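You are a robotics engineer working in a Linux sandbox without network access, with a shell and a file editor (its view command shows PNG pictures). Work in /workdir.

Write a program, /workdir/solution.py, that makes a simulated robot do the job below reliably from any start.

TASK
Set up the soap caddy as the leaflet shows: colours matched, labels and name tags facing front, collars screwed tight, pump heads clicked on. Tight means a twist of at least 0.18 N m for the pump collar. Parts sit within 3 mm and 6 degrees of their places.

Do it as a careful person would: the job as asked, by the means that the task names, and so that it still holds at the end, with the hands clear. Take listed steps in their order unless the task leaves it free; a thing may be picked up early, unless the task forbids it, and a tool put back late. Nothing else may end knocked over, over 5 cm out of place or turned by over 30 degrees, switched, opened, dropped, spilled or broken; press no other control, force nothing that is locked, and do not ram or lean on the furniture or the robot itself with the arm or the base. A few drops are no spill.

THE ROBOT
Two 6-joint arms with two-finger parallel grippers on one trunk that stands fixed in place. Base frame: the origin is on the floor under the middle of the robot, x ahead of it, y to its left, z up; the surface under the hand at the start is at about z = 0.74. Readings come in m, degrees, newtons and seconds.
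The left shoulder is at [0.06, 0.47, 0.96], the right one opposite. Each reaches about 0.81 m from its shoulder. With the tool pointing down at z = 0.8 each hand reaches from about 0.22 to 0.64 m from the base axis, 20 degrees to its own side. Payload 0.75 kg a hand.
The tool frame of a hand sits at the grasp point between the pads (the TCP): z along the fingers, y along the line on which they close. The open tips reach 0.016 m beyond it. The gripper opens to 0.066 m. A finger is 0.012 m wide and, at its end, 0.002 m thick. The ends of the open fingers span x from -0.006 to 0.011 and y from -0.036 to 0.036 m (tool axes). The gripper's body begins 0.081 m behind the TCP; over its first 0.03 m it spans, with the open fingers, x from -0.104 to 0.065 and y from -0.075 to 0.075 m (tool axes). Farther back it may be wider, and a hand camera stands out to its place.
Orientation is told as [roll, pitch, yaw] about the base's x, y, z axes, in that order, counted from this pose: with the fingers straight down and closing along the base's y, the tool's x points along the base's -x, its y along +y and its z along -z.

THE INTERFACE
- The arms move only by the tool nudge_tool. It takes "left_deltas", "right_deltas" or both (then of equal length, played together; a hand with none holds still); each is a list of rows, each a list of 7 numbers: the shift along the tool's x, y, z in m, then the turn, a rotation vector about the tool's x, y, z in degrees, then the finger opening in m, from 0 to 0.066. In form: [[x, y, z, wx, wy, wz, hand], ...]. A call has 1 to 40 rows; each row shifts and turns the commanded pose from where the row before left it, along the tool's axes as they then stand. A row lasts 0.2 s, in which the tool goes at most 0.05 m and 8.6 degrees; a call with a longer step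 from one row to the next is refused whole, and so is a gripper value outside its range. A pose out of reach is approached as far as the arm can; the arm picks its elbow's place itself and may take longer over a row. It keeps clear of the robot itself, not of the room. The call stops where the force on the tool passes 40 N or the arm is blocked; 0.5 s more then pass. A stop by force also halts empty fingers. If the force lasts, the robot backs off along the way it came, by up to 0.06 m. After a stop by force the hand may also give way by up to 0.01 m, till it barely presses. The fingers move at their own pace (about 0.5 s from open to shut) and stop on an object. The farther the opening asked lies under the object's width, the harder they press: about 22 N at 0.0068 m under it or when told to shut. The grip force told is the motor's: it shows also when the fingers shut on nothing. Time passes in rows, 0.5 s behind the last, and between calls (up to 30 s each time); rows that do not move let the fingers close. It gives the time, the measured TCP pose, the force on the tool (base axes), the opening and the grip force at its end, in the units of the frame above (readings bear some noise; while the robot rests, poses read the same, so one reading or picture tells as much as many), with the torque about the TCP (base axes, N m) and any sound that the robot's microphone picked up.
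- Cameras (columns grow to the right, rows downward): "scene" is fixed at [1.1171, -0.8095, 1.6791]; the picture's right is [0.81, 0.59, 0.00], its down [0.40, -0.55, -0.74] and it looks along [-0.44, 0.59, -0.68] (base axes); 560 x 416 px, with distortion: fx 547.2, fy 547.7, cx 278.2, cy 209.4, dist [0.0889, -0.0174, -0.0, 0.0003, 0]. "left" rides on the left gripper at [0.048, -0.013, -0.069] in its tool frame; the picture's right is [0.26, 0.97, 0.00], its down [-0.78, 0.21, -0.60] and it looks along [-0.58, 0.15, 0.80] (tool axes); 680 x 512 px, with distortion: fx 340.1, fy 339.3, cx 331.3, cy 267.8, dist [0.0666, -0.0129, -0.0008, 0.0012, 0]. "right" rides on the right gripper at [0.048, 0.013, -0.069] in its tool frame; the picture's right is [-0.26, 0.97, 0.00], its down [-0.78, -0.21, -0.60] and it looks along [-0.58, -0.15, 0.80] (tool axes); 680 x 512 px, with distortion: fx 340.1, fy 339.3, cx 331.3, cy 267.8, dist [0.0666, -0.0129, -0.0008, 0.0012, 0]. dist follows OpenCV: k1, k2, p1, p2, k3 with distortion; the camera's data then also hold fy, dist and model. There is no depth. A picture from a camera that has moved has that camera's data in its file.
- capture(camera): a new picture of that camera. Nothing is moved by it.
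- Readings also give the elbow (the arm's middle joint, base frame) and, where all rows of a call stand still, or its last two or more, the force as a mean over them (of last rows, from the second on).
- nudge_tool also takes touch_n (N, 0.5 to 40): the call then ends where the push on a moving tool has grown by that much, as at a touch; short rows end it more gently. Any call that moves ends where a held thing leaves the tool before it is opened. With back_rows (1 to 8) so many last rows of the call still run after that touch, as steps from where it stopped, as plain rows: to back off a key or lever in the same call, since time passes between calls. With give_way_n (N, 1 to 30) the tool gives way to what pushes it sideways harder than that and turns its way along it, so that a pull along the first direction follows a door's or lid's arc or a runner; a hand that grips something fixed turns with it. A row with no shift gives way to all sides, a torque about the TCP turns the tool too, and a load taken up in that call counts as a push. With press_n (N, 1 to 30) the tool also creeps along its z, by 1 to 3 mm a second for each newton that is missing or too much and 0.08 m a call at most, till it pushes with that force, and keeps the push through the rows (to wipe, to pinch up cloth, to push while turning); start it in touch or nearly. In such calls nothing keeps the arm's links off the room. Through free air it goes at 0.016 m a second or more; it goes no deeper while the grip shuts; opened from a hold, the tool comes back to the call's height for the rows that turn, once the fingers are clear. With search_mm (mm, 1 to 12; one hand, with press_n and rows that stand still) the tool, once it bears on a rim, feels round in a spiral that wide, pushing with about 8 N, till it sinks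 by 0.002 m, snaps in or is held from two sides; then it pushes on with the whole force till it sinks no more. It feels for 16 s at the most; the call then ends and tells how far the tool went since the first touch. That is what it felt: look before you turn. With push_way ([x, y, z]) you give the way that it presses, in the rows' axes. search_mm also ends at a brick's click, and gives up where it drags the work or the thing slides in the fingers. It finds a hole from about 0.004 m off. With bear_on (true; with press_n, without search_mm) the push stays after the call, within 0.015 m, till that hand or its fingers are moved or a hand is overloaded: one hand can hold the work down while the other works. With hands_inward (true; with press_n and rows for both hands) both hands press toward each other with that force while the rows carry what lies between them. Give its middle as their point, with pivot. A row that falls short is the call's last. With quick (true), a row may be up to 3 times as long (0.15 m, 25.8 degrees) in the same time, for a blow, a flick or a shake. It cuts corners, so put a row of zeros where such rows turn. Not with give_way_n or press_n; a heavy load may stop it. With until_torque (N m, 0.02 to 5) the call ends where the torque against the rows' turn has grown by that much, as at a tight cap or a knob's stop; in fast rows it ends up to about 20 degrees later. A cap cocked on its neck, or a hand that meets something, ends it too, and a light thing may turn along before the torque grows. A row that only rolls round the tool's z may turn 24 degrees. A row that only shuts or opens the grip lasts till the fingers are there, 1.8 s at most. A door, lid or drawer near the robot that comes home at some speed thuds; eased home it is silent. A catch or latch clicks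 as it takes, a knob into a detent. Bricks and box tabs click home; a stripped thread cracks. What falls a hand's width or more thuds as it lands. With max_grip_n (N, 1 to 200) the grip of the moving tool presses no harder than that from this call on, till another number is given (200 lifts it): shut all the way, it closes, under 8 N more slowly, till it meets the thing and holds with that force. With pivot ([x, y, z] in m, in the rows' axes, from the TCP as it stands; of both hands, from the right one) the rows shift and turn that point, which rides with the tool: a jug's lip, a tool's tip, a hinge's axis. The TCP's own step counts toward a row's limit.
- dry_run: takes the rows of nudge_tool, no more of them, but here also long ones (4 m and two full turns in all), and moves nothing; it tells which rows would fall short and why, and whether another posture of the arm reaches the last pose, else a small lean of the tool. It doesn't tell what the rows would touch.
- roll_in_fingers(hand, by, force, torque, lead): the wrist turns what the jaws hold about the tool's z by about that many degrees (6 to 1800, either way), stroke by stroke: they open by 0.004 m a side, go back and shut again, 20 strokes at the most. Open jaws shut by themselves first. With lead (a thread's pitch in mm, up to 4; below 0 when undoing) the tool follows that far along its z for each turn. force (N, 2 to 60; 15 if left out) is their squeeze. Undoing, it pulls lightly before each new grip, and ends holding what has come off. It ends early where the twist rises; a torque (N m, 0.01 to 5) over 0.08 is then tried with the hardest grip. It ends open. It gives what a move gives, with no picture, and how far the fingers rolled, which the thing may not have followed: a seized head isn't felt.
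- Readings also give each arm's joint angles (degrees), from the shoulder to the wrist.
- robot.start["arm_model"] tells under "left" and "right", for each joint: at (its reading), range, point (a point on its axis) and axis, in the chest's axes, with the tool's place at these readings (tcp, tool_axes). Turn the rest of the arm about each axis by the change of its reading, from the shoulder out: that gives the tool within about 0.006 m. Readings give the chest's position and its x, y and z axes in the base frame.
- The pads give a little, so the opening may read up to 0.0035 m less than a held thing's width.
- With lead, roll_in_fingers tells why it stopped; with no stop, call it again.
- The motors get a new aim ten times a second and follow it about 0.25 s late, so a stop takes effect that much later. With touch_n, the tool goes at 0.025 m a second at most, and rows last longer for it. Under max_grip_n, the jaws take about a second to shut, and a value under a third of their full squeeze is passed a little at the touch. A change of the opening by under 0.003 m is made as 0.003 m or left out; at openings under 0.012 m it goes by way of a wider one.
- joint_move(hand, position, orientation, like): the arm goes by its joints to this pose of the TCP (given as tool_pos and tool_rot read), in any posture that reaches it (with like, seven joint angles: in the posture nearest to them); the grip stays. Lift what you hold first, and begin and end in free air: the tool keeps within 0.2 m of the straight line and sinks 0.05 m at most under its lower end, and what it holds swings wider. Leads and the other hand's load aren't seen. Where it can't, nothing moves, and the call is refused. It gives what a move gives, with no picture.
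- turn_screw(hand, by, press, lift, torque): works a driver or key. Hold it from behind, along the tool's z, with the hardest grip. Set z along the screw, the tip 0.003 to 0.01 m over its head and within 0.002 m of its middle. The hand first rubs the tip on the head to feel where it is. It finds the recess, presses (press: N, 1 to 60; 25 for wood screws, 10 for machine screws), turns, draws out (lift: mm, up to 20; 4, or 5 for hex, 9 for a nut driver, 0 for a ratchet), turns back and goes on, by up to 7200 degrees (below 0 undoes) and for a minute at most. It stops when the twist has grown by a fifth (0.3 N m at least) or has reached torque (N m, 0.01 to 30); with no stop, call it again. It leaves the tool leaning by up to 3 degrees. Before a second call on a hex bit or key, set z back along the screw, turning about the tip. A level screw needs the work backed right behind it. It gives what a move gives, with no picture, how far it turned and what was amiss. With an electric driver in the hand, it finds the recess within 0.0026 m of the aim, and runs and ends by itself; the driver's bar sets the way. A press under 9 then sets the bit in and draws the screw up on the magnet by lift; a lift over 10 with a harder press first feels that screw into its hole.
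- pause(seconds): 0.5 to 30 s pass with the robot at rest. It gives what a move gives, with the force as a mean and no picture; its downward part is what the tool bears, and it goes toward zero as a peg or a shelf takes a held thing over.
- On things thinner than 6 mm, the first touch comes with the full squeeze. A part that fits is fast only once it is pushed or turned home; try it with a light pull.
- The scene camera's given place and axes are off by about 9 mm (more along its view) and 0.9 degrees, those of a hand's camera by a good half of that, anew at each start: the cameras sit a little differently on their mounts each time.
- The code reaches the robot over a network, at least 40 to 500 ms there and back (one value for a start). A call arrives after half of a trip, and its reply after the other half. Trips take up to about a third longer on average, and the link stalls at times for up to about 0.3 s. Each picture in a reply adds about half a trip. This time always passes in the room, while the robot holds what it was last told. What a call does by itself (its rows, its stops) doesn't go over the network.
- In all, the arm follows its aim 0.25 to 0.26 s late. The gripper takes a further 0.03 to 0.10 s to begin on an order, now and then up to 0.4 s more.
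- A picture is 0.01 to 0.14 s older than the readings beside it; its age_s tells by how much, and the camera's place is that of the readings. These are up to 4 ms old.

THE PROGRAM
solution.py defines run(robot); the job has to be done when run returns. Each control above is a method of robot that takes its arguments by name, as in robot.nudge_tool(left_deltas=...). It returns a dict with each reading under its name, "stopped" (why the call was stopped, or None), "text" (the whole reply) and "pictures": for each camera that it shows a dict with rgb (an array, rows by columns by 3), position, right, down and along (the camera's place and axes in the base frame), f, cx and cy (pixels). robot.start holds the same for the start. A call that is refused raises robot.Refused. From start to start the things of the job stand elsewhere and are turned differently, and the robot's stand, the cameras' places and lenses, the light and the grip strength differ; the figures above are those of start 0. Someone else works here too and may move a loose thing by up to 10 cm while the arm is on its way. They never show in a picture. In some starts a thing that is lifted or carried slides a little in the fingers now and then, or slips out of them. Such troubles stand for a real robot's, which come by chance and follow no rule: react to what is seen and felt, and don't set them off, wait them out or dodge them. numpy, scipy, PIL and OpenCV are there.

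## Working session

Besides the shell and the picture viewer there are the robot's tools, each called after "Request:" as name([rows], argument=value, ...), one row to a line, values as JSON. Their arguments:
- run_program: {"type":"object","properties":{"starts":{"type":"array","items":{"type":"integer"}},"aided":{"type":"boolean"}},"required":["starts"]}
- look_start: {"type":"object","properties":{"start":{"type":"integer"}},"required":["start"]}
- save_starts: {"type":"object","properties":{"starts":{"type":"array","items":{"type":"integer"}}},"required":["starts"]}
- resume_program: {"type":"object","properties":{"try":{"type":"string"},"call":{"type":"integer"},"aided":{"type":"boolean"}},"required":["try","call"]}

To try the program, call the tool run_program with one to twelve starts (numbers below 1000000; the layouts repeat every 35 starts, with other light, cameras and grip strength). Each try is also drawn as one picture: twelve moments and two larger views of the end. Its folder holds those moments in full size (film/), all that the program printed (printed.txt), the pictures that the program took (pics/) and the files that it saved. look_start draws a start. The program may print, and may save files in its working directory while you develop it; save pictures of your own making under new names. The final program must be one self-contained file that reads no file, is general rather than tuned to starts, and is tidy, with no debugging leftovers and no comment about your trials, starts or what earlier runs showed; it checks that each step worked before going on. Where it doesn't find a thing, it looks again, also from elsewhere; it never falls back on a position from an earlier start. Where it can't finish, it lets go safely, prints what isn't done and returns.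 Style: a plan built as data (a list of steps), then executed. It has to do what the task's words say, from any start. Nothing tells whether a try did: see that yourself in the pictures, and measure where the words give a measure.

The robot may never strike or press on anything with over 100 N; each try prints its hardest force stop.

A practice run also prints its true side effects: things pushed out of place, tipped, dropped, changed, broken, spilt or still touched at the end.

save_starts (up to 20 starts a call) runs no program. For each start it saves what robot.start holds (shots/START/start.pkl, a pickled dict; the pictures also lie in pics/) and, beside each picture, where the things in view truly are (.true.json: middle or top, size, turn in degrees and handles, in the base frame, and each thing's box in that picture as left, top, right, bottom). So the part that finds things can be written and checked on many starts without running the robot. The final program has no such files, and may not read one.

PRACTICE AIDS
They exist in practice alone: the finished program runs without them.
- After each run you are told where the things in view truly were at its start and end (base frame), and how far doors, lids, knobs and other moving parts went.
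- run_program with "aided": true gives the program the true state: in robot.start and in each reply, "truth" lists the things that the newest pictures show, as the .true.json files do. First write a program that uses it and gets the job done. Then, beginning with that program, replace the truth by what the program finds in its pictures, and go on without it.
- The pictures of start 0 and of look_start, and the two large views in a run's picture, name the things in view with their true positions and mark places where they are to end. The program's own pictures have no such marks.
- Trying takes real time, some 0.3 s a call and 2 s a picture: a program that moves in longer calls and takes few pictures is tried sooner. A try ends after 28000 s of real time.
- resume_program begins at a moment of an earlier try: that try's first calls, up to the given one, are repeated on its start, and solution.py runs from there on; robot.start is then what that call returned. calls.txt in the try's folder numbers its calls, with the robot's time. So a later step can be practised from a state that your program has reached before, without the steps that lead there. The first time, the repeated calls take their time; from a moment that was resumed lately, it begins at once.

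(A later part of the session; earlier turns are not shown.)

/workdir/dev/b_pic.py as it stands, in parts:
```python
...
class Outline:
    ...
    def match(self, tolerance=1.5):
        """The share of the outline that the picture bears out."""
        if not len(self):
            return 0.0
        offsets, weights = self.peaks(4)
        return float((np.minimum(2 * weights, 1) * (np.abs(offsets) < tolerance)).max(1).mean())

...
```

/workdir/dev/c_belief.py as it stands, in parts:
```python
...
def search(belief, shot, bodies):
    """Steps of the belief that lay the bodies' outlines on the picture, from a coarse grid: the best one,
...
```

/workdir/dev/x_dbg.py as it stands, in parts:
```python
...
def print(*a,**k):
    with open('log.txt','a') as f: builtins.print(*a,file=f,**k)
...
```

```bash
cd /workdir; for s in 236 228; do echo == $s; grep -a -n -E "^STEP|^SAVED|TRUE|check|confirm|seated|regrip|TROUBLE" runs/069_start$s/log.txt | awk '/s21 /{f=1} f' | cut -c1-210 | grep -v SAVED; done
```

```text
== 236
396:STEP 21 slide the purple lock clip on call 640 t 1310.7 cpu 212
419:   seated [ 0.07  0.96 -0.01 -0.    0.    1.74] truth-belief [-0.6   0.61 -0.13] 684 TRUE c(-1,1,2d)
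438:   seated [-0.24 -1.24 -0.    0.    0.   -0.76] truth-belief [ 0.69  0.53 -0.37] 720 TRUE c(0,-1,0d)
440:STEP 22 slide the orange lock clip on call 721 t 1424.5 cpu 227
459:   seated [ 0.2  -0.36 -0.    0.    0.    0.06] truth-belief [-0.67 -0.16 -0.25] 754 TRUE c(0,-1,-1d) c(0,-1,0d)
461:STEP 23 slide the teal lock clip on call 755 t 1477.7 cpu 232
480:   seated [ 1.25  0.28 -0.    0.    0.   -0.67] truth-belief [-0.46  1.14 -0.28] 787 TRUE c(1,0,0d) c(0,-1,-1d) c(0,-1,0d)
482:STEP 24 see that the teal lock clip sits right call 788 t 1526.8 cpu 238
484:   check teal clip [ 1.14  0.27 -0.    0.    0.   -0.61] truth-belief [-0.13  1.14 -0.25] TRUE c(1,0,0d) c(0,-1,-1d) c(0,-1,0d)
486:STEP 25 click a head onto the teal bottle call 792 t 1535.5 cpu 238
510:   seated [-0.06  0.61 -0.28 -0.21  0.05  0.5 ] truth-belief [-0.2   0.16  0.49] 831 TRUE c(0,1,-6d) c(0,-1,-1d) c(0,-1,0d) h(1,0,-1d)
512:STEP 26 see that the orange lock clip sits right call 832 t 1585.2 cpu 244
514:   check orange clip [ 0.19 -0.3  -0.02  0.02  0.02 -1.24] truth-belief [-0.28  0.32 -0.15] TRUE c(0,1,-6d) c(0,-1,-1d) c(0,-1,0d) h(1,0,-1d)
516:STEP 27 click a head onto the orange bottle call 836 t 1596.5 cpu 245
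547:   seated [ 0.1   0.54  0.14 -0.31 -0.06  0.19] truth-belief [-0.11  0.47  0.9 ] 896 TRUE c(0,1,-6d) c(0,-1,-4d) c(0,-1,0d) h(1,0,-1d) h(-0,0,0d)
548:== regrip head [ 0.1   0.54  0.14 -0.31 -0.06  0.19]
563:   seated [ 0.12  0.48 -0.32 -0.17 -0.04  0.83] truth-belief [-0.23  0.28  0.29] 929 TRUE c(0,1,-6d) c(0,-1,-4d) c(0,-1,0d) h(1,1,-1d) h(-0,0,0d)
565:STEP 28 see that the purple lock clip sits right call 930 t 1701.3 cpu 267
567:   check purple clip [ 0.01 -1.14 -0.13  0.    0.07 -0.7 ] truth-belief [ 0.1   0.64 -0.36] TRUE c(0,1,-6d) c(0,-1,-4d) c(0,-1,0d) h(1,1,-1d) h(-0,0,0d)
569:STEP 29 click a head onto the purple bottle call 934 t 1710.7 cpu 268
597:   seated [-0.29 -0.29 -0.28  0.17  0.03 -0.01] truth-belief [ -1.91 -70.96   0.08] 986 TRUE c(0,1,-6d) c(0,-1,-4d) c(0,-1,-2d) h(1,1,-1d) h(-0,0,0d)
599:STEP 30 see that the teal bottle's head faces front call 987 t 1772.4 cpu 280
601:   check head [ 0.27  0.69 -0.01 -0.13 -0.48  0.56] truth-belief [-0.25  1.33  0.1 ] TRUE c(0,1,-6d) c(0,-1,-4d) c(0,-1,-2d) h(1,1,-1d) h(-0,0,0d)
603:STEP 31 see that the orange bottle's head faces front call 991 t 1781.4 cpu 280
605:   check head [ 0.55  0.95 -0.49 -0.57 -0.6   1.72] truth-belief [-0.38  0.15  0.34] TRUE c(0,1,-6d) c(0,-1,-4d) c(0,-1,-2d) h(1,1,-1d) h(-0,0,0d)
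607:STEP 32 see that the purple bottle's head faces front call 995 t 1791.0 cpu 281
609:   check head [-0.57 -0.06  0.05 -0.21  0.   -0.18] truth-belief [ -1.7  -71.01  -0.23] TRUE c(0,1,-6d) c(0,-1,-4d) c(0,-1,-2d) h(1,1,-1d) h(-0,0,0d)
611:STEP 33 see that the purple lock clip is still on call 999 t 1795.0 cpu 282
613:   confirm purple clip [ 2.41 -0.3  -0.12  0.    0.07 -1.36] truth-belief [-1.94  0.03 -0.42] TRUE c(0,1,-6d) c(0,-1,-4d) c(0,-1,-2d) h(1,1,-1d) h(-0,0,0d)
615:STEP 34 see that the orange lock clip is still on call 1002 t 1799.3 cpu 283
617:   confirm orange clip [-0.02  0.07 -0.08  0.04  0.03 -2.39] truth-belief [ 0.57  0.51 -0.22] TRUE c(0,1,-6d) c(0,-1,-4d) c(0,-1,-2d) h(1,1,-1d) h(-0,0,0d) h(-0,-1,-1d)
619:STEP 35 see that the teal lock clip is still on call 1005 t 1806.0 cpu 284
621:   confirm teal clip [-0.97  0.05 -0.03  0.01 -0.02 -2.85] truth-belief [ 0.47  1.25 -0.07] TRUE c(0,1,-6d) c(0,-1,-4d) c(0,-1,-2d) h(1,1,-1d) h(-0,0,0d) h(-0,-1,-1d)
623:STEP 36 take the hands away call 1008 t 1810.2 cpu 285
== 228
398:STEP 21 slide the purple lock clip on call 639 t 1301.0 cpu 207
417:   seated [ 0.99  0.29  0.   -0.    0.    0.51] truth-belief [ 0.75 -0.5   0.1 ] 674 TRUE c(0,-0,-29d)
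436:   seated [ 0.33  1.13  0.    0.    0.   -1.1 ] truth-belief [ 0.1   0.27 -0.07] 711 TRUE c(0,1,0d)
438:STEP 22 slide the orange lock clip on call 712 t 1408.5 cpu 218
457:   seated [ 0.44  0.36 -0.    0.    0.    0.1 ] truth-belief [ 0.8  -0.29 -0.41] 746 TRUE c(1,0,2d) c(0,1,0d)
459:STEP 23 slide the teal lock clip on call 747 t 1459.6 cpu 223
478:   seated [ 0.39 -0.2  -0.    0.    0.   -0.67] truth-belief [ 0.59 -0.28  0.12] 783 TRUE c(0,-1,0d) c(1,0,2d) c(0,1,0d)
480:STEP 24 see that the teal lock clip sits right call 784 t 1511.8 cpu 228
482:   check teal clip [ 0.25 -0.18 -0.    0.    0.   -0.2 ] truth-belief [ 0.84 -0.4   0.17] TRUE c(0,-1,0d) c(1,0,2d) c(0,1,0d)
484:STEP 25 click a head onto the teal bottle call 788 t 1520.0 cpu 228
506:   seated [-0.25  0.05  0.43 -0.04 -0.41 -0.32] truth-belief [ 1.37 -0.33 -0.01] 824 TRUE c(0,-1,0d) c(1,0,2d) c(0,1,0d) h(1,-0,-1d)
508:STEP 26 see that the orange lock clip sits right call 825 t 1568.7 cpu 234
510:   check orange clip [ 0.7   0.31 -0.09 -0.01  0.03  0.74] truth-belief [ 0.69 -0.18 -0.22] TRUE c(0,-1,0d) c(1,0,2d) c(0,1,0d) h(1,-0,-1d)
512:STEP 27 click a head onto the orange bottle call 829 t 1576.8 cpu 235
539:   seated [ 0.14  0.07  0.47 -0.14  0.19  0.81] truth-belief [ 0.94 -0.27 -0.34] 875 TRUE c(0,-1,0d) c(1,1,5d) c(0,1,0d) h(1,-0,-1d) h(1,0,0d)
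541:STEP 28 see that the purple lock clip sits right call 876 t 1631.5 cpu 245
543:   check purple clip [-0.12  0.94  0.02  0.    0.02 -1.13] truth-belief [ 0.58  0.42 -0.21] TRUE c(0,-1,0d) c(1,1,5d) c(0,1,0d) h(1,-0,-1d) h(1,0,0d)
545:STEP 29 click a head onto the purple bottle call 880 t 1639.5 cpu 246
568:   seated [-0.03  0.31  0.12  0.01  0.06  2.66] truth-belief [0.59 0.03 0.14] 914 TRUE c(0,0,0d) c(1,1,5d) c(0,-0,3d) h(1,-0,-1d) h(1,0,0d) h(-0,1,4d)
570:STEP 30 see that the teal bottle's head faces front call 915 t 1683.1 cpu 253
573:   check head [ 0.27  0.28 -0.01  1.32 -0.51 -1.14] truth-belief [ 1.43 -0.46  0.31] TRUE c(0,0,0d) c(1,1,5d) c(0,-0,3d) h(1,-0,-1d) h(1,0,0d) h(-0,1,4d)
575:STEP 31 see that the orange bottle's head faces front call 919 t 1694.8 cpu 254
577:   check head [ 0.66  0.24 -0.15  0.32  0.46  0.74] truth-belief [ 0.63 -0.25  0.32] TRUE c(0,0,0d) c(1,1,5d) c(0,-0,3d) h(1,-0,-1d) h(1,0,0d) h(-0,1,4d)
579:STEP 32 see that the purple bottle's head faces front call 923 t 1706.0 cpu 255
581:   check head [-0.03  0.46  0.38 -0.01 -0.21  2.81] truth-belief [ 0.5  -0.03 -0.13] TRUE c(0,0,0d) c(1,1,5d) c(0,-0,3d) h(1,-0,-1d) h(1,0,0d) h(-0,1,4d)
583:STEP 33 see that the purple lock clip is still on call 927 t 1709.8 cpu 255
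585:   confirm purple clip [-0.25  0.45  0.    0.    0.02  0.49] truth-belief [ 1.18 -0.68 -0.06] TRUE c(0,0,0d) c(1,1,5d) c(0,-0,3d) h(1,-0,-1d) h(1,0,0d) h(-0,1,4d)
587:STEP 34 see that the orange lock clip is still on call 930 t 1713.6 cpu 256
589:   confirm orange clip [ 0.58  0.76 -0.11 -0.01  0.05  4.31] truth-belief [ 1.25 -0.63 -0.17] TRUE c(0,0,0d) c(1,1,5d) c(0,-0,3d) h(1,-0,-1d) h(1,0,0d) h(-0,1,4d)
591:STEP 35 see that the teal lock clip is still on call 933 t 1716.3 cpu 257
593:   confirm teal clip [-0.08 -0.5   0.1  -0.   -0.01  0.54] truth-belief [ 1.09  0.62 -0.01] TRUE c(0,0,0d) c(1,1,5d) c(0,-0,3d) h(1,-0,-1d) h(1,0,0d) h(-0,1,4d)
595:STEP 36 take the hands away call 936 t 1721.4 cpu 258
```

```bash
cd /workdir; sed -n 486,510p runs/069_start236/log.txt | cut -c1-260; echo; sed -n 516,547p runs/069_start236/log.txt | cut -c1-260
```

```text
STEP 25 click a head onto the teal bottle call 792 t 1535.5 cpu 238
== head left lean 42 az 181 down w23.6 cost 1.96 [ -46.72 -111.93  145.34] passes 0
   look 245 sighted tool [-0.42  0.37 -1.06  0.03  0.14  0.07] l  0.2s
   look 246 sighted tool [-0.15  0.23 -0.35 -0.06  0.06  0.11] l head:0.40 0.2s
   look 247 grasp tool [ 0.01 -0.06 -0.01 -0.06  0.    0.01] l head:0.41 0.2s
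   look 248 held [np.float64(0.91), np.float64(0.91), np.float64(0.89), np.float64(0.95)] [-1.07  0.05  0.41  0.13  0.27 -0.16]
   look 250 held2 [np.float64(0.72), np.float64(0.62), np.float64(0.51), np.float64(0.64)] [-1.28  0.11  0.6  -0.19 -0.34  0.02]
   look 251 line_up tool [ 0.39 -0.1   0.06  0.04 -0.12 -0.1 ] l caddy:0.93 head:0.92 0.5s
      own [ 0.33 -0.12 17.9   0.31 -0.   -0.32] [-1.15  0.08  0.51 -0.18 -0.03 -0.07] truth-belief [0.29 0.61 0.26]
   look 252 line_up tool [-0.04 -0.06  0.1   0.01 -0.01  0.02] r caddy:0.61 head:0.59 0.4s
      obs [ 0.55 -0.15 18.15  0.05 -1.57 -0.3 ] [-1.48  0.11  0.49 -0.43 -1.61 -0.05] truth-belief [ 0.37  0.6  -0.31]
      reach [-1.05 -0.87 20.8  -0.24  0.13  0.11]
      down [ 0.68 -0.   10.76 -0.27 -0.02  0.05]
      press 3 [ 0.29  1.18  9.3  -0.32 -0.1   0.11] t=1573.3 F=[ 5.9 -9.6  3.5] M=[0.09 0.09 0.06] w=23.8/32.6 
      press 6 [-1.    2.88 10.04 -0.01  0.48  0.61] t=1574.1 F=[-4.6  7.2  1.4] M=[-0.13 -0.1  -0.05] w=23.8/32.6 FINE B(-48.0,-109.7 t1) c(1.4,0.7,124 y-5 t1) h(0.7,1.2,147 y0 t2)
      press 9 [-0.18  1.09  6.43  0.29  0.74  0.62] t=1575.3 F=[-4.8  7.9  4.2] M=[-0.07 -0.12 -0.06] w=23.8/32.8 FINE B(-47.0,-110.7) c(0.3,-0.3,124 y-5) h(0.7,0.2,144 y0 t2)
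      press 12 [0.09 0.56 4.5  0.5  0.81 0.58] t=1576.5 F=[-3.1  6.1 10.5] M=[ 0.04 -0.02  0.01] w=23.8/33.0 FINE B(-47.0,-110.7) c(0.3,-0.3,124 y-5) h(0.7,-0.8,142 y0 t2)
      ! 1577.7 ['heard: snap']
      press 15 [ 0.13  0.58 -0.29  0.78  0.95  0.58] t=1577.7 F=[-2.6  5.3 11.7] M=[-0.15 -0.11 -0.04] w=23.8/32.7 FINE B(-47.0,-110.7) c(1.3,-0.3,124 y-5) h(0.7,-0.8,137 y0 t3)
   look 254 held2 [np.float64(0.63), np.float64(0.56), np.float64(0.52), np.float64(0.57)] [-1.21  0.11  0.68 -0.75 -0.32 -0.07]
      ease [ 0.18 -0.72] [-0.04  0.36  1.08  1.73  1.97  0.77] [ 0.18 -0.72 -0.  ] FINE B(-47.0,-110.7 t1) c(1.3,-0.3,124 y-5 t1) h(1.7,0.2,137 y0 t3)
      home [0.49 1.22 1.06 1.37 2.14 0.8 ] t=1578.9 F=[-2.5  7.  -2.9] M=[-0.13 -0.09 -0.04] w=23.8/32.9 truth-belief [0.72 0.24 0.68]
      relaxed t=1582.0 F=[ 0.6 -1.7 -0.7] M=[-0.03 -0.08  0.02] w=23.8/33.3 FINE B(-47.0,-110.7 t1) c(1.3,-0.3,124 y-5 t1) h(1.7,0.2,137 y0 t3)
   look 255 sighted tool [ 0.12 -0.2   0.3  -0.04 -0.07 -0.04] l  0.4s
   seated [-0.06  0.61 -0.28 -0.21  0.05  0.5 ] truth-belief [-0.2   0.16  0.49] 831 TRUE c(0,1,-6d) c(0,-1,-1d) c(0,-1,0d) h(1,0,-1d)

STEP 27 click a head onto the orange bottle call 836 t 1596.5 cpu 245
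== head left lean 24 az 137 down w23.6 cost 0.43 [-44.41 -39.63 145.24] passes 0
   look 257 sighted tool [ 0.04  0.14  0.12 -0.11  0.06  0.17] l  0.2s
   look 258 sighted tool [-0.57  0.   -0.16 -0.09  0.21  0.08] l  0.2s
   look 259 grasp tool [-0.14 -0.09  0.08 -0.07  0.09  0.05] l  0.2s
   look 260 held [np.float64(0.86), np.float64(0.86), np.float64(0.82), np.float64(0.85)] [-1.57  0.2  -1.08 -0.05 -0.87  1.61]
   look 262 held2 [np.float64(0.68), np.float64(0.58), np.float64(0.62), np.float64(0.56)] [-1.33  0.29 -1.55 -0.61 -1.33  1.62]
   look 263 line_up tool [ 0.15 -0.04  0.03 -0.02 -0.05  0.02] l caddy:0.81 head:0.90 1.0s
      own [-1.23 -0.95 22.06  0.29  0.32 -0.07] [-1.31  0.32 -1.48 -0.7  -0.94  1.76] truth-belief [0.64 0.94 0.16]
   look 264 line_up tool [-0.12 -0.21 -0.07 -0.01  0.02  0.06] r caddy:0.75 teal clip:0.29 head:0.64 0.8s
      obs [-1.01 -1.02 21.91  0.11 -0.96  0.19] [-1.47  0.35 -1.26 -1.2  -2.14  1.79] truth-belief [ 0.67  0.95 -1.  ]
      reach [-1.21 -0.07 19.83 -0.2   0.44 -0.13]
      down [ 0.82 -0.64 10.6  -0.21  0.02 -0.16]
      press 3 [ 0.65  0.27  5.21  0.19 -0.17 -0.15] t=1638.0 F=[ 3.  -3.9  8.8] M=[0.11 0.14 0.03] w=24.5/32.4 
      press 6 [ 0.74  0.48  3.6   0.02 -0.38 -0.27] t=1639.0 F=[ 1.6 -2.7 15.6] M=[ 0.02  0.02 -0.03] w=24.5/32.7 FINE B(-44.7,-38.7) c(0.3,0.3,124 y-3) h(0.7,0.2,139 y-1 t2)
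      press 9 [-0.13  0.93 -0.19  0.12 -0.32  0.29] t=1640.1 F=[ 5.8 -5.6 16.4] M=[0.   0.02 0.  ] w=24.5/33.0 FINE B(-44.7,-38.7) c(0.3,0.3,124 y-3) h(0.7,-0.0,138 y0 t2)
      press 12 [-0.66  1.39 -0.47  0.29 -0.3   0.25] t=1641.3 F=[-0.9  1.4 17.5] M=[-0.15 -0.05 -0.02] w=24.5/32.7 FINE B(-44.7,-38.7) c(0.3,0.3,124 y-3) h(0.7,1.0,138 y0 t1)
      press 15 [-0.78  1.28 -0.67  0.48 -0.02  0.36] t=1642.4 F=[-3.7  5.2 20.9] M=[-0.13 -0.23 -0.01] w=24.5/33.0 FINE B(-44.7,-38.7) c(0.3,0.3,124 y-3) h(0.7,1.0,138 y0 t1)
      press 18 [-0.55  1.03 -0.98  0.47  0.03  0.28] t=1643.6 F=[-3.5  6.1 25.1] M=[-0.05 -0.02  0.03] w=24.5/32.8 FINE B(-44.7,-38.7) c(0.3,0.3,124 y-3) h(0.7,1.0,138 y0 t1)
      press 21 [-0.46  0.94 -1.08  0.69  0.3   0.45] t=1644.8 F=[-0.9  1.5 30.2] M=[0.07 0.05 0.01] w=24.5/33.3 FINE B(-44.7,-38.7) c(0.3,0.3,124 y-3) h(0.7,1.0,138 y0 t1)
   look 266 held2 [np.float64(0.31), np.float64(0.66), np.float64(0.58), np.float64(0.41)] [-2.61  0.38 -4.13 -2.81 -5.44  0.67]
      ease [0.89 0.56] [ 0.49  1.   -0.06 -0.13 -3.22  2.15] [ 0.89  0.56 -0.  ] FINE B(-44.7,-38.7) c(0.3,-0.5,124 y-4) h(0.7,-0.0,137 y0 t1)
   look 268 held2 [np.float64(0.69), np.float64(0.64), np.float64(0.63), np.float64(0.47)] [-2.59  0.45 -4.14 -3.23 -5.24  0.6 ]
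      ease [-1.06  1.63] [ 0.3   1.06  0.49 -0.62 -4.23  2.57] [-1.06  1.63 -0.  ] FINE B(-43.8,-39.8 t1) c(1.3,-0.6,124 y-4 t1) h(1.7,-0.1,138 y0 t2)
   look 270 held2 [np.float64(0.69), np.float64(0.68), np.float64(0.63), np.float64(0.42)] [-2.54  0.45 -4.13 -3.28 -4.93  0.63]
      ease [-1.09  1.37] [ 0.38  1.    0.4  -0.53 -4.25  2.37] [-1.09  1.37 -0.  ] FINE B(-43.8,-39.8 t1) c(1.3,0.4,124 y-4 t1) h(1.7,0.9,138 y0 t2)
   look 272 held2 [np.float64(0.71), np.float64(0.68), np.float64(0.63), np.float64(0.41)] [-2.56  0.48 -4.05 -3.45 -4.54  0.66]
      ease [-0.3   0.19] [ 0.52  1.03  0.2   0.28 -3.69  2.37] [-0.3   0.19 -0.  ] FINE B(-43.7,-38.8) c(0.3,0.5,124 y-4) h(0.7,1.0,138 y0 t2)
      home [ 1.49  0.98  0.21  0.24 -3.29  2.06] t=1663.2 F=[ 1.5 -3.4  0.8] M=[0.16 0.14 0.02] w=23.0/33.3 truth-belief [0.43 0.57 0.1 ]
      relaxed t=1667.3 F=[ 1.9 -2.4  0.8] M=[0.14 0.11 0.01] w=23.0/33.0 FINE B(-43.7,-38.8) c(0.3,0.5,124 y-4) h(0.7,1.0,138 y0 t2)
   look 273 sighted tool [ 0.36 -0.21  0.12 -0.1  -0.08  0.06] l caddy:0.94 orange clip:0.19 1.2s
   seated [ 0.1   0.54  0.14 -0.31 -0.06  0.19] truth-belief [-0.11  0.47  0.9 ] 896 TRUE c(0,1,-6d) c(0,-1,-4d) c(0,-1,0d) h(1,0,-1d) h(-0,0,0d)
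```

```bash
cd /workdir; cat > tmp/yw.py <<'EOF'
import re,glob,sys,numpy as np
num=lambda s:[float(x) for x in re.findall(r'-?\d+\.?\d*(?:e-?\d+)?',s)]
rows=[]
for f in sorted(glob.glob('runs/0[5-9]*_start*/log.txt')):
    if int(f[5:8])<int(sys.argv[1]): continue
    L=open(f,errors='ignore').read().split('\n'); last=None; cur=None
    for l in L:
        m=re.match(r'STEP \d+ click a head onto the (\w+)',l)
        if m: cur=dict(f=f[5:-8],i=['teal','orange','purple'].index(m[1]),before=last,seq=[],tr=[])
        elif l.startswith('STEP'): cur=None
        if cur is not None:
            m=re.search(r'FINE .*? c\(([^)]*)\)',l)
            if m:
                w=l.split(); y=re.search(r'y(-?\d+)',m[1]); cur['seq'].append((w[0][0]+(w[1] if w[0]=='press' else ''),int(y[1])))
            m=re.match(r'\s+(obs|reach|down|press \d+) \[([^\]]*)\]',l)
            if m: cur['tr'].append((m[1],num(m[2])))
            if l.startswith('== head'): cur['hold']=' '.join(l.split()[2:8])
        if 'TRUE' in l:
            last=[num(x) for x in re.findall(r'c\(([^)]*)\)',l)]
            if cur is not None and 'seated' in l and 'after' not in cur: cur['after']=last; rows.append(cur)
rows=[r for r in rows if r['before'] and len(r['before'])==3 and len(r['after'])==3]
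for r in rows: r['b']=r['before'][r['i']][2]; r['a']=r['after'][r['i']][2]
print(len(rows)); print('before',np.unique(np.abs([r['b'] for r in rows]),return_counts=True)); print('after',np.unique(np.abs([r['a'] for r in rows]),return_counts=True)); print('delta',np.unique(np.abs([r['a']-r['b'] for r in rows]),return_counts=True))
for r in sorted(rows,key=lambda r:-abs(r['a']-r['b']))[:int(sys.argv[2])]:
    print(r['f'],r['i'],r['hold'],r['before'][r['i']],'->',r['after'][r['i']],' '.join(f'{k}:{v}' for k,v in r['seq']),'|',' '.join(f"{k[0]}{k[5:].strip()}({v[0]:.1f},{v[1]:.1f},{v[2]:.0f})" for k,v in r['tr'][1:5]))
EOF
python3 tmp/yw.py 60 30
```

```text
62
before (array([0., 1., 2., 3.]), array([23, 29,  6,  4]))
after (array([0., 1., 2., 3., 4., 5., 6.]), array([13, 19, 14,  7,  4,  4,  1]))
delta (array([0., 1., 2., 3., 4., 5., 6.]), array([25, 13, 11,  9,  2,  1,  1]))
069_start236 0 left lean 42 az 181 down [1.0, 0.0, 0.0] -> [0.0, 1.0, -6.0] p6:-5 p9:-5 p12:-5 p15:-5 e:-5 r:-5 | r(-1.1,-0.9,21) d(0.7,-0.0,11) p3(0.3,1.2,9) p6(-1.0,2.9,10)
069_start230 0 left lean 36 az 166 down [-1.0, 0.0, 0.0] -> [0.0, 1.0, 5.0] p6:1 p9:1 e:1 r:1 | r(-1.1,0.5,21) d(-1.0,-0.3,11) p3(-0.3,-0.1,8) p6(-0.1,0.9,4)
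062_start179 0 left lean 12 az 150 down [0.0, -0.0, -1.0] -> [2.0, -1.0, 3.0] p6:3 p9:3 e:3 e:3 e:3 r:3 | r(-0.5,0.8,15) d(0.7,-0.7,12) p3(0.3,0.1,6) p6(-0.3,0.0,5)
069_start237 2 left lean 6 az 149 down [0.0, -1.0, 0.0] -> [-1.0, -1.0, -4.0] p6:-4 p9:-4 e:-4 r:-4 | r(-1.6,0.1,19) d(-0.0,0.1,11) p3(0.3,-0.3,7) p6(-0.1,0.3,3)
062_start179 1 left lean 0 az 147 down [0.0, -0.0, 1.0] -> [1.0, 0.0, -2.0] p6:-2 p9:-2 e:-3 r:-3 | r(0.6,0.0,18) d(-0.2,-0.6,11) p3(-0.4,0.4,7) p6(0.4,0.3,5)
062_start182 1 left lean 18 az 140 up [1.0, 0.0, -1.0] -> [1.0, -0.0, 2.0] p6:1 p9:1 e:2 e:2 r:2 | r(0.8,0.7,16) d(0.6,-1.4,12) p3(0.2,0.1,6) p6(0.3,0.1,4)
062_start192 1 left lean 30 az 125 down [1.0, -0.0, 0.0] -> [0.0, 0.0, -3.0] p6:-3 p9:-4 e:-3 e:-3 r:-3 | r(-0.2,-0.2,19) d(0.5,-0.5,10) p3(0.2,0.4,6) p6(0.3,0.1,4)
069_start221 0 left lean 30 az 166 down [1.0, -0.0, 1.0] -> [1.0, 0.0, -2.0] p6:1 p9:1 e:1 r:1 | r(-0.2,0.6,20) d(-0.8,0.8,11) p3(-1.1,0.2,6) p6(-0.3,-0.4,4)
069_start228 1 left lean 18 az 141 down [1.0, 0.0, 2.0] -> [1.0, 1.0, 5.0] p6:5 p9:5 e:5 e:5 e:5 r:5 | r(-1.2,1.1,20) d(-0.8,0.2,12) p3(-0.9,0.2,10) p6(-0.0,-0.1,7)
069_start228 2 left lean 6 az 150 down [0.0, 1.0, 0.0] -> [0.0, -0.0, 3.0] p6:3 p9:3 e:3 r:3 | r(-0.3,-0.2,20) d(-0.3,-0.5,10) p3(-0.5,0.3,5) p6(-0.1,-0.1,4)
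069_start230 1 left lean 24 az 237 down [0.0, 0.0, 1.0] -> [0.0, -0.0, 4.0] r:1 p6:3 p9:3 p12:3 e:3 e:3 e:4 e:4 r:4 | o(1.2,-0.7,25) r(-0.0,0.1,20) d(-0.5,0.4,9) p3(-0.9,0.4,5)
069_start236 1 left lean 24 az 137 down [0.0, -1.0, -1.0] -> [0.0, -1.0, -4.0] p6:-3 p9:-3 p12:-3 p15:-3 p18:-3 p21:-3 e:-4 e:-4 e:-4 e:-4 r:-4 p6:-4 p9:-4 p12:-4 p15:-4 p18:-4 p21:-4 e:-4 r:-4 | r(-1.2,-0.1,20) d(0.8,-0.6,11) p3(0.7,0.3,5) p6(0.7,0.5,4)
069_start242 0 left lean 24 az 165 down [0.0, -0.0, 2.0] -> [-1.0, 0.0, 5.0] p6:5 p9:5 e:5 e:5 r:5 | r(0.9,0.3,23) d(-0.0,0.9,11) p3(-0.3,0.2,7) p6(0.2,-0.3,5)
062_start175 1 left lean 30 az 127 down [1.0, 0.0, 0.0] -> [-1.0, 0.0, -2.0] p6:0 p9:0 e:0 e:0 r:0 | r(0.3,0.7,16) d(0.5,0.3,11) p3(-0.1,1.1,7) p6(0.2,0.7,5)
062_start185 1 left lean 6 az 126 down [1.0, -1.0, -1.0] -> [0.0, -1.0, -3.0] p6:-1 p9:-1 e:-1 r:-1 | r(0.1,-0.1,16) d(0.3,-0.5,11) p3(-0.2,0.3,7) p6(0.5,-0.2,5)
062_start197 1 left lean 6 az 200 up [1.0, -1.0, 0.0] -> [1.0, 0.0, -2.0] p6:-2 p9:-2 e:-2 r:-2 | r(-0.6,-0.5,18) d(0.1,-0.1,10) p3(-0.0,0.3,6) p6(-0.1,-0.4,4)
062_start197 2 left lean 6 az 210 up [1.0, -1.0, -3.0] -> [0.0, -1.0, -5.0] p6:-5 p9:-5 e:-5 e:-5 r:-5 | r(0.1,0.2,17) d(-0.2,-0.9,12) p3(-0.1,0.6,7) p6(0.8,0.2,5)
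069_start221 1 left lean 18 az 141 down [0.0, -1.0, 0.0] -> [1.0, 0.0, -2.0] p6:-2 e:-2 r:-2 | r(-0.8,0.4,20) d(0.5,-1.5,10) p3(-0.2,-0.1,6) p6(-0.9,0.5,2)
069_start224 1 left lean 24 az 141 up [1.0, -0.0, 2.0] -> [1.0, -0.0, 0.0] p6:1 p9:1 e:1 e:1 r:1 | r(-0.7,-0.0,22) d(0.5,0.0,11) p3(0.6,0.1,9) p6(0.5,-0.0,5)
069_start226 2 left lean 12 az 150 down [0.0, -1.0, 0.0] -> [0.0, -1.0, -2.0] p6:-2 p9:-2 e:-2 e:-2 e:-2 r:-2 | r(-0.1,-0.4,21) d(1.1,-1.8,10) p3(0.2,-0.8,5) p6(0.2,-0.6,4)
069_start230 2 left lean 12 az 151 down [1.0, 0.0, 1.0] -> [0.0, 1.0, -1.0] p6:0 p9:0 e:0 e:0 e:0 r:0 | r(-0.5,0.6,20) d(0.7,-0.1,10) p3(-0.4,-0.3,5) p6(-0.1,-0.4,5)
069_start236 2 left lean 12 az 151 down [0.0, -1.0, 0.0] -> [0.0, -1.0, -2.0] p6:-1 p9:-1 e:-1 e:-1 e:-2 e:-2 r:-2 | r(-0.7,0.8,20) d(-0.5,0.5,10) p3(-0.9,-0.5,7) p6(-0.7,-0.4,3)
069_start239 0 left lean 12 az 165 down [0.0, 1.0, 1.0] -> [-1.0, 1.0, 3.0] p6:3 p9:3 e:3 r:3 | r(-0.5,-0.4,20) d(-0.3,-0.4,10) p3(-0.3,-0.2,7) p6(-0.1,-0.2,4)
069_start242 2 left lean 0 az 128 down [1.0, -0.0, 1.0] -> [1.0, -0.0, -1.0] p6:-1 p9:-1 e:-1 r:-1 | r(-1.6,-0.4,20) d(-0.5,-0.4,11) p3(-0.1,0.1,6) p6(0.5,0.1,4)
062_start175 0 left lean 36 az 151 down [1.0, -1.0, -1.0] -> [1.0, 0.0, 0.0] p6:0 p9:0 p12:0 p15:0 e:0 r:0 | r(-0.7,0.1,14) d(1.0,-0.8,13) p3(-0.3,0.8,9) p6(-0.9,1.6,7)
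062_start175 2 left lean 18 az 136 down [1.0, 0.0, 1.0] -> [1.0, 0.0, 0.0] p6:0 p9:0 e:0 r:0 | r(-0.0,-0.0,16) d(0.7,0.6,10) p3(0.6,0.6,8) p6(0.4,0.4,5)
062_start180 1 left lean 24 az 125 down [1.0, 1.0, 1.0] -> [0.0, 1.0, 2.0] p6:2 p9:3 e:2 e:2 r:2 | r(-0.8,2.7,15) d(-0.0,-0.0,10) p3(0.8,-1.3,9) p6(0.8,-0.2,5)
062_start180 2 left lean 6 az 135 down [-1.0, 0.0, -3.0] -> [0.0, 0.0, -4.0] p6:-4 p9:-4 e:-4 r:-4 | r(-0.3,1.4,16) d(-0.1,-0.4,10) p3(-0.3,0.0,6) p6(-0.0,0.4,4)
062_start182 0 left lean 30 az 150 down [1.0, 0.0, 0.0] -> [2.0, 1.0, 1.0] p6:1 p9:1 p12:1 e:1 e:1 r:1 | r(-0.5,0.3,15) d(-0.2,0.8,6) p3(-0.3,-0.8,3) p6(-0.2,-0.8,-1)
062_start185 2 left lean 0 az 116 down [0.0, -1.0, -1.0] -> [1.0, 0.0, 0.0] p6:-1 p9:-1 p12:0 p15:0 p18:0 p21:0 e:0 r:0 p6:0 p9:0 p12:0 p15:0 p18:-1 p21:0 e:0 r:0 | r(-0.1,-0.1,17) d(0.8,0.1,9) p3(0.7,0.3,6) p6(0.5,0.6,2)
```

```bash
cd /workdir; cat dev/f_arm.py dev/g_room.py
```

```text
# ---------------------------------------------------------------------- moving a soft arm

HINDRANCES, LINK_BALLS = ("out of reach", "leant on something"), 12


class Trouble(Exception):
    """A step did not go as it should."""


def between(start, end, share):
    return shifted(start, share * step_between(start, end))


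def straight(poses, pace):
    """Poses along straight lines from the first pose through the others, about pace millimetres apart."""
    path = []
    for start, end in zip(poses, poses[1:]):
        step = step_between(start, end)
        count = int(max(size(step[:3]), 200 * size(step[3:])) / pace) + 1
        path += [between(start, end, (k + 1) / count) for k in range(count)]


class Arm:
    """One arm. Its joints trail their aims by an amount that depends on the way they last moved, so
    every aim is set ahead by that lag, and the lag is learnt from the readings."""

    LAG = np.radians([[0.1, 0.65, 0.55, 0.12, 0.25, 0.12], [-0.1, -0.35, 0.1, -0.12, -0.1, -0.12]])
    STIFFNESS = np.array([80.0, 220.0, 200.0, 50.0, 50.0, 10.0]) * 1000

    def __init__(self, robot, belief, stand, side):
        self.robot, self.side = robot, side
        self.other = self.held = self.hold = self.free_spot = None
        self.reply, self.joints = robot.start, read_joints(side, robot.start)
        self.aim, self.ways, self.learnt = self.joints, np.zeros(6, int), np.zeros((2, 6))
        self.opening, self.width = OPEN, 1000 * robot.start[side + "_gripper_width"]
        self.shoulder = Body(belief, stand, shoulder_of(side), spread(6, 0.5))
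        self.linkage = Linkage(belief, self.shoulder, self.joints)
        self.tool = Body(belief, self.linkage, np.eye(4), spread(1, 0.3), fingers(self.width))
        self.palm = Body(belief, self.tool, np.eye(4), np.zeros((0, 0)), PALM)
        view = View(robot.start["pictures"][side])
        stated = inverse(read_tool(side, robot.start)) @ view.stated
        self.camera = Body(belief, self.tool, fit_mount(view, stated, self.width)[0], spread(0.2, 0.06))

    @property
    def frame(self):
        return self.tool.frame

    @property
    def berth(self):
        """How far the arm should keep from things on its way: the farther, the less sure its own place is."""
        return 12 + 1.5 * self.tool.doubt_against(None)

    def solve(self, tools):
        """The joint readings at which the tool truly has these poses, and what they cost."""
        true, span = joints_for(inverse(self.shoulder.frame) @ tools @ inverse(self.tool.local))
        joints = true
        for _ in range(2):
            joints = joints + true - self.linkage.true_joints(joints)
        return joints, strain(joints, span)

    def balls(self, joints, opening=None):
        """Balls that cover the arm and what it holds, for rows of joint angles."""
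        frames = [self.shoulder.frame @ frame for frame in chain(self.linkage.true_joints(joints))]
        hand = hand_balls(self.width if opening is None else opening)
        if self.held and opening is None:
            skin = skin_of(self.held.kind, self.held.local)
            hand = np.vstack([hand, np.c_[skin, np.full(len(skin), 2.0)]])
        parts = [(frames[1], [(x, 0, 0, 58) for x in (180, 240, 300)]),
                 (frames[2], [(x, 0, 0, 42) for x in range(60, 301, 30)]), (frames[6] @ self.tool.local, hand)]
        return np.concatenate([np.concatenate([
            np.array(balls)[:, :3] @ frame[:, :3, :3].transpose(0, 2, 1) + frame[:, None, :3, 3],
            np.tile(np.array(balls)[:, 3:], (len(joints), 1, 1))], -1) for frame, balls in parts], 1)

    def lag(self, joints, ways):
        """How far each joint rests from its aim after moving down (way 0) or up (way 1)."""
        frames = chain(joints)
        heading = frames[0][:3, 0]
        load = heading @ (0.006 * frames[2] + 0.0105 * frames[4] + 0.004 * frames[6])[:3, 3]
        lag = self.LAG + self.learnt
        lag[:, 1] += np.radians([0.16, 0.1]) * load
        return lag[ways, np.arange(6)]

    def learn(self, miss, gain):
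        miss = np.clip(miss, -0.012, 0.012)
        self.learnt[self.ways, np.arange(6)] += gain * miss
        self.learnt[1 - self.ways, np.arange(6)] += 0.4 * gain * miss
        self.learnt = np.clip(self.learnt, -0.02, 0.02)

    def note(self, reply):
        for arm in (self, self.other):
            arm.reply, arm.width = reply, 1000 * reply[arm.side + "_gripper_width"]
            arm.tool.shape = fingers(arm.width)
            arm.joints = read_joints(arm.side, reply)
            arm.linkage.moved_to(arm.joints)

    def check(self, may_stop=False):
        """Raise if the last call lost what is held, or ended early when it should not."""
        cut_short = self.reply["stopped"] or next((words for words in HINDRANCES if words in self.reply["text"]), None)
        if cut_short:
            self.aim = self.joints
        if self.held and not self.opening and self.width < 0.4 * self.hold.width:
            raise Trouble(f"the {self.held} slipped out of the fingers")
        if cut_short and not may_stop:
            raise Trouble(f"the {self.side} arm was held up: {cut_short}")
        return not cut_short

    def send(self, aims, still=0, **options):
        """Play aims of the joints as rows of the tool; False if a stop that was asked for came."""
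        rows, last = [], chain(self.aim)[6]
        for aim in aims:
            target = chain(aim)[6]
            step = step_between(np.eye(4), inverse(last) @ target)
            count = int(max(size(step[:3]) / 48, np.degrees(size(step[3:])) / 8.4)) + 1
            start = last
            for k in range(count):
                now = between(start, target, (k + 1) / count)
                step = step_between(np.eye(4), inverse(last) @ now)
                rows.append(np.r_[step[:3] / 1000, np.degrees(step[3:]), self.opening / 1000].tolist())
                last = now
        rows += [[0.0] * 6 + [self.opening / 1000]] * still
        self.aim = aims[-1] if aims else self.aim
        for first in range(0, len(rows), 40):
            self.note(self.robot.nudge_tool(**{self.side + "_deltas": rows[first:first + 40]}, **options))
            if not self.check(may_stop="until_torque" in options):
                return False
        return True

    def follow(self, path, exact=True, free=True, start=None, **options):
        """Move through joint angles. If exact, a joint that reverses first takes up its play.
        free: nothing is touched, so that what is missed at the end is lag."""
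        aims, last, moved = [], self.joints if start is None else start, np.zeros(6, bool)
        self.asked = path[-1]
        for joints in path:
            if (joints < LIMITS[0]).any() or (joints > LIMITS[1]).any() or np.abs(joints - last).max() > 0.5:
                raise Trouble(f"the {self.side} arm cannot go that way")
            moving = np.abs(joints - last) > np.radians(0.01)
            ways = np.where(moving, joints > last, self.ways).astype(int)
            lag = self.lag(joints, ways)
            if exact and (ways != self.ways)[:3].any():
                aims.append(last - lag)
            aims.append(joints - lag)
            last, self.ways, moved = np.where(moving, joints, last), ways, moved | moving
        arrived = self.send(aims, still=int(exact), **options)
        if arrived and free:
            self.learn((self.joints - path[-1]) * moved, 0.6)
        return arrived

    def fly(self, path):
        """Follow a route through free air, and remember where it ends as a spot to come back to."""
        self.free_spot = None
        self.follow(path, exact=False)
        self.free_spot = carry(self.frame, FINGERTIP)

    def back_out(self):
        """Draw the hand back to where it came from, or else lift it."""
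        shift = 30 * UP if self.free_spot is None else self.free_spot - carry(self.frame, FINGERTIP)
        if size(shift) > 3:
            self.line(pose(shift) @ self.frame, pace=8, free=False)

    def miss(self, target, point):
        """The step that would bring the tool to a pose, about a point of the tool."""
        return step_between(self.frame @ pose(point), target @ pose(point))

    def line(self, *targets, pace=20.0, **options):
        """Move the tool along straight lines, by about pace millimetres a row."""
        return self.follow(list(self.solve(straight([self.frame, *targets], pace))[0]), **options)

    def reach(self, target, within, point=FINGERTIP):
        """Go straight to a pose nearby, and correct what is missed."""
        for _ in range(3):
            self.line(target, pace=6)
            if size(self.miss(target, point)[:3]) < within:
                return

    def glide(self, *targets, pace=2.0):
        """Go on slowly in touch with something: from the pose last asked for, not from the one reached."""
        start = self.shoulder.frame @ chain(self.linkage.true_joints(self.asked))[6] @ self.tool.local
        self.follow(list(self.solve(straight([start, *targets], pace))[0]), free=False, start=self.asked)

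    def grip(self, opening, **options):
        self.opening = float(opening)
        self.send([], still=1, **options)

    def aim_at(self, aim):
        """Give the joints an absolute aim nearby: it is met more exactly than the end of a row."""
        if np.abs(aim - self.joints).max() > 0.35:
            raise Trouble(f"the {self.side} arm is far from where it should be")
        tool, sign = shoulder_of(self.side) @ chain(aim)[6], SIGN[self.side]
        try:
            reply = self.robot.joint_move(
                hand=self.side, position=(tool[:3, 3] / 1000).tolist(),
                orientation=Rotation.from_matrix(tool[:3, :3] @ TOOL_DOWN).as_euler("xyz", degrees=True).tolist(),
                like=np.insert(np.degrees(aim) * [sign, 1, 1, sign, 1, sign], 2, 0).tolist())
        except self.robot.Refused:
            self.send([aim], still=1)
        else:
            self.aim = aim
            self.note(reply)
            self.check()

    def relax(self):
        """Aim at where the arm is, so that it presses on nothing."""
        self.aim_at(self.joints - self.lag(self.joints, np.zeros(6, int)) / 2
                    - self.lag(self.joints, np.ones(6, int)) / 2)

    def twist(self):
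        """The torque against a clockwise turn about the vertical, from the last joint: it has the least friction."""
        axis = read_tool(self.side, self.reply)[:3, 2]
        return self.reply[self.side + "_moment"] @ axis / axis[2]

    def give(self, joints, force, point):
        """How far the joints yield when a point of the tool pushes with a force (world axes)."""
        frames = chain(joints)
        force = self.shoulder.frame[:3, :3].T @ force
        return jacobian(frames).T @ np.r_[force, np.cross(frames[6][:3, :3] @ point, force)] / self.STIFFNESS

    def press(self, target, force=np.zeros(3), point=FINGERTIP):
        """Go on to a pose, so as to push there with a force."""
        joints = self.solve(target)[0]
        self.aim_at(joints - self.lag(joints, self.ways) + self.give(joints, force, point))

    def shove(self, target, point):
        """Go straight to a pose against friction, pushing the harder along the way the more the tool trails."""
        start, way, force = self.frame, self.miss(target, point)[:3], 7.0
        count = int(size(way) / 10) + 1
        self.ways = (self.solve(target)[0] > self.joints).astype(int)
        for k in range(1, count + 5):
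            goal = between(start, target, min(k / count, 1))
            joints, last = self.solve(goal)[0], self.aim
            aim = joints - self.lag(joints, self.ways) + self.give(joints, force * unit(way), point)
            self.send([last + share * (aim - last) for share in (0.33, 0.67, 1)], still=1)
            behind = self.miss(goal, point)[:3] @ unit(way)
            if k >= count and behind < 2:
                return
            force = np.clip(force + 0.5 * behind, 0, 20)


# ---------------------------------------------------------------------- keeping clear of things

SURROUNDINGS = [block(900, 900, -100, 0), block(900, 200, 0, 65, y=645), block(900, 200, 0, 65, y=-645),
                block(200, 900, 0, 65, x=450), block(200, 900, 0, 65, x=-440),
                *[block(*TRAY_HALF, -20, TRAY_FLOOR, 0, x, y) for x, y in TRAYS],
                *[rim for x, y in TRAYS for way in (1, -1) for rim in (
                    block(2, 135, 0, 10, 0, x + 148 * way, y), block(150, 2, 0, 10, 0, x, y + 133 * way))]]
RAISE_HAND, WANDERING = np.radians([0, -1, 0, 0, 1, 0]), np.radians([15, 15, 15, 30, 25, 35])


def skin_of(kind, frame, spacing=14.0):
    """Points all over the bulk of a thing."""
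    points = []
    for centre, half, radius in BULK[kind]:
        grid = np.stack(np.meshgrid(*[np.linspace(-h, h, int(2 * h / spacing) + 2) for h in half]), -1).reshape(-1, 3)
        grid = grid[(np.abs(grid) > half - 1e-6).any(1)]
        core = np.clip(grid[:, :2], radius - half[:2], half[:2] - radius)
        grid[:, :2] = core + radius * unit(grid[:, :2] - core)
        points.append(carry(frame @ centre, grid))
    return np.vstack(points)


class Room:
    """The table and the things on it as blocks, and balls that stand for an arm. A lost thing may be anywhere."""

    def __init__(self, things, balls=np.zeros((0, 4))):
        blocks = SURROUNDINGS + [(thing.frame @ centre, half, radius) for thing in things if not thing.lost
                                 for centre, half, radius in BULK[thing.kind]]
        lost = [thing for thing in things if thing.lost and thing.kind != "holder"]
        heights = [thing.shape.start[:, 2].max() + (TRAY_FLOOR if thing.lost else thing.frame[2, 3])
                   for thing in things if thing in lost or any(map(thing.rides_on, lost))]
        blocks += [block(900, 900, 0, max(heights))] if heights else []
        self.blocks = [(inverse(frame), half, radius) for frame, half, radius in blocks]
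        self.middles = np.array([frame[:3, 3] for frame, _, _ in blocks])
        self.extents = np.array([np.abs(frame[:3, :3]) @ half for frame, half, _ in blocks])
        self.balls = balls

    def gaps(self, balls, enough=30.0):
        """How far each set of balls (..., ball, 4) keeps from everything; no more is told than enough."""
        flat = balls.reshape(-1, 4)
        gaps = np.full(len(flat), enough)
        low, high = (flat[:, :3] - flat[:, 3:] - enough).T.copy(), (flat[:, :3] + flat[:, 3:] + enough).T.copy()
        for (back, half, radius), middle, extent in zip(self.blocks, self.middles, self.extents):
            near = np.flatnonzero(low[2] < middle[2] + extent[2])
            for axis in (1, 0):
                near = near[(low[axis, near] < (middle + extent)[axis]) & (high[axis, near] > (middle - extent)[axis])]
            if len(near):
                beyond = np.abs(carry(back, flat[near, :3])) - half
                side = beyond[:, :2] + radius
                side = np.hypot(*np.maximum(side, 0).T) + np.minimum(side.max(1), 0) - radius
                gap = np.hypot(np.maximum(side, 0), np.maximum(beyond[:, 2], 0))
                gap += np.minimum(np.maximum(side, beyond[:, 2]), 0)
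                gaps[near] = np.minimum(gaps[near], gap - flat[near, 3])
        if len(self.balls):
            apart = cdist(flat[:, :3], self.balls[:, :3]) - self.balls[:, 3]
            gaps = np.minimum(gaps, apart.min(1) - flat[:, 3])
        return gaps.reshape(balls.shape[:-1]).min(-1)


def eased(waypoints, pace=1.0):
    """Joint angles, row by row, along straight legs that start and end gently."""
    rows = []
    for start, end in zip(waypoints, waypoints[1:]):
        tools = chain(start + np.linspace(0, 1, 9)[:, None] * (end - start))[6]
        length = np.linalg.norm(np.diff(tools[:, :3, 3], axis=0), axis=1).sum()
        count = int(max(length / 28, np.degrees(np.abs(end - start)).max() / 6.5) / pace) + 2
        share = np.arange(1, count + 1) / count
        rows += list(start + (share - 0.1 * np.sin(2 * np.pi * share))[:, None] * (end - start))
    return np.array(rows)


def is_easy(joints):
    return np.isfinite(strain(joints, size(chain(joints)[4][:3, 3])))


def grown_way(start, end, is_clear):
    """Waypoints from a tree of clear legs that is grown at random from either end; or None."""
    chance, trees = np.random.default_rng(0), ([[start]], [[end]])
    for turn in range(800):
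        tree, other = trees[::1 - turn % 2 * 2]
        aim = start + chance.uniform() * (end - start) + 8 * RAISE_HAND + WANDERING * chance.normal(size=6)
        branch = min(tree, key=lambda branch: size((branch[-1] - aim) / WANDERING))
        branch = branch + [branch[-1] + chance.uniform(0.05, 0.7) * unit(aim - branch[-1])]
        if is_easy(branch[-1]) and is_clear(branch[-2:]):
            tree.append(branch)
            rest = min(other, key=lambda rest: size((rest[-1] - branch[-1]) / WANDERING))
            if is_clear([branch[-1], rest[-1]]):
                return (branch + rest[::-1])[::1 - turn % 2 * 2]
    return None


def shortened(way, is_clear):
    """The way without the waypoints that it can do without."""
    if len(way) < 3:
        return way
    farthest = next((k for k in range(len(way) - 1, 1, -1) if is_clear([way[0], way[k]])), 1)
    return way[:1] + shortened(way[farthest:], is_clear)


def route(arm, room, end):
    """Joint angles that lead an arm, with what it holds, clear of the room to other angles; or None.
    Only near its ends may the route come as close to things as the ends do."""
    start = arm.joints
    at_ends = room.gaps(arm.balls(np.array([start, end])), arm.berth + 2) - 1.5
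    lifted = [[start] + [start + a * RAISE_HAND] * (a > 0) + [end + b * RAISE_HAND] * (b > 0) + [end]
              for a, b in sorted(itertools.product((0, 5, 10, 18, 28), repeat=2), key=sum)]
    for berth, widening in ((arm.berth, 40.0), (arm.berth / 2, 0.0)):
        def is_clear(way):
            return all(map(is_easy, way[1:-1])) and all(
                (room.gaps(arm.balls(rows), berth + 1)
                 > np.minimum((at_ends + widening * cdist(rows, [start, end], "chebyshev")).min(1), berth)).all()
                for rows in (eased(way, pace) for pace in (2.0, 0.3)))

        way = next(filter(is_clear, lifted), None) or grown_way(start, end, is_clear)
        if way:
            return list(eased(shortened(way, is_clear)))
    return None
```

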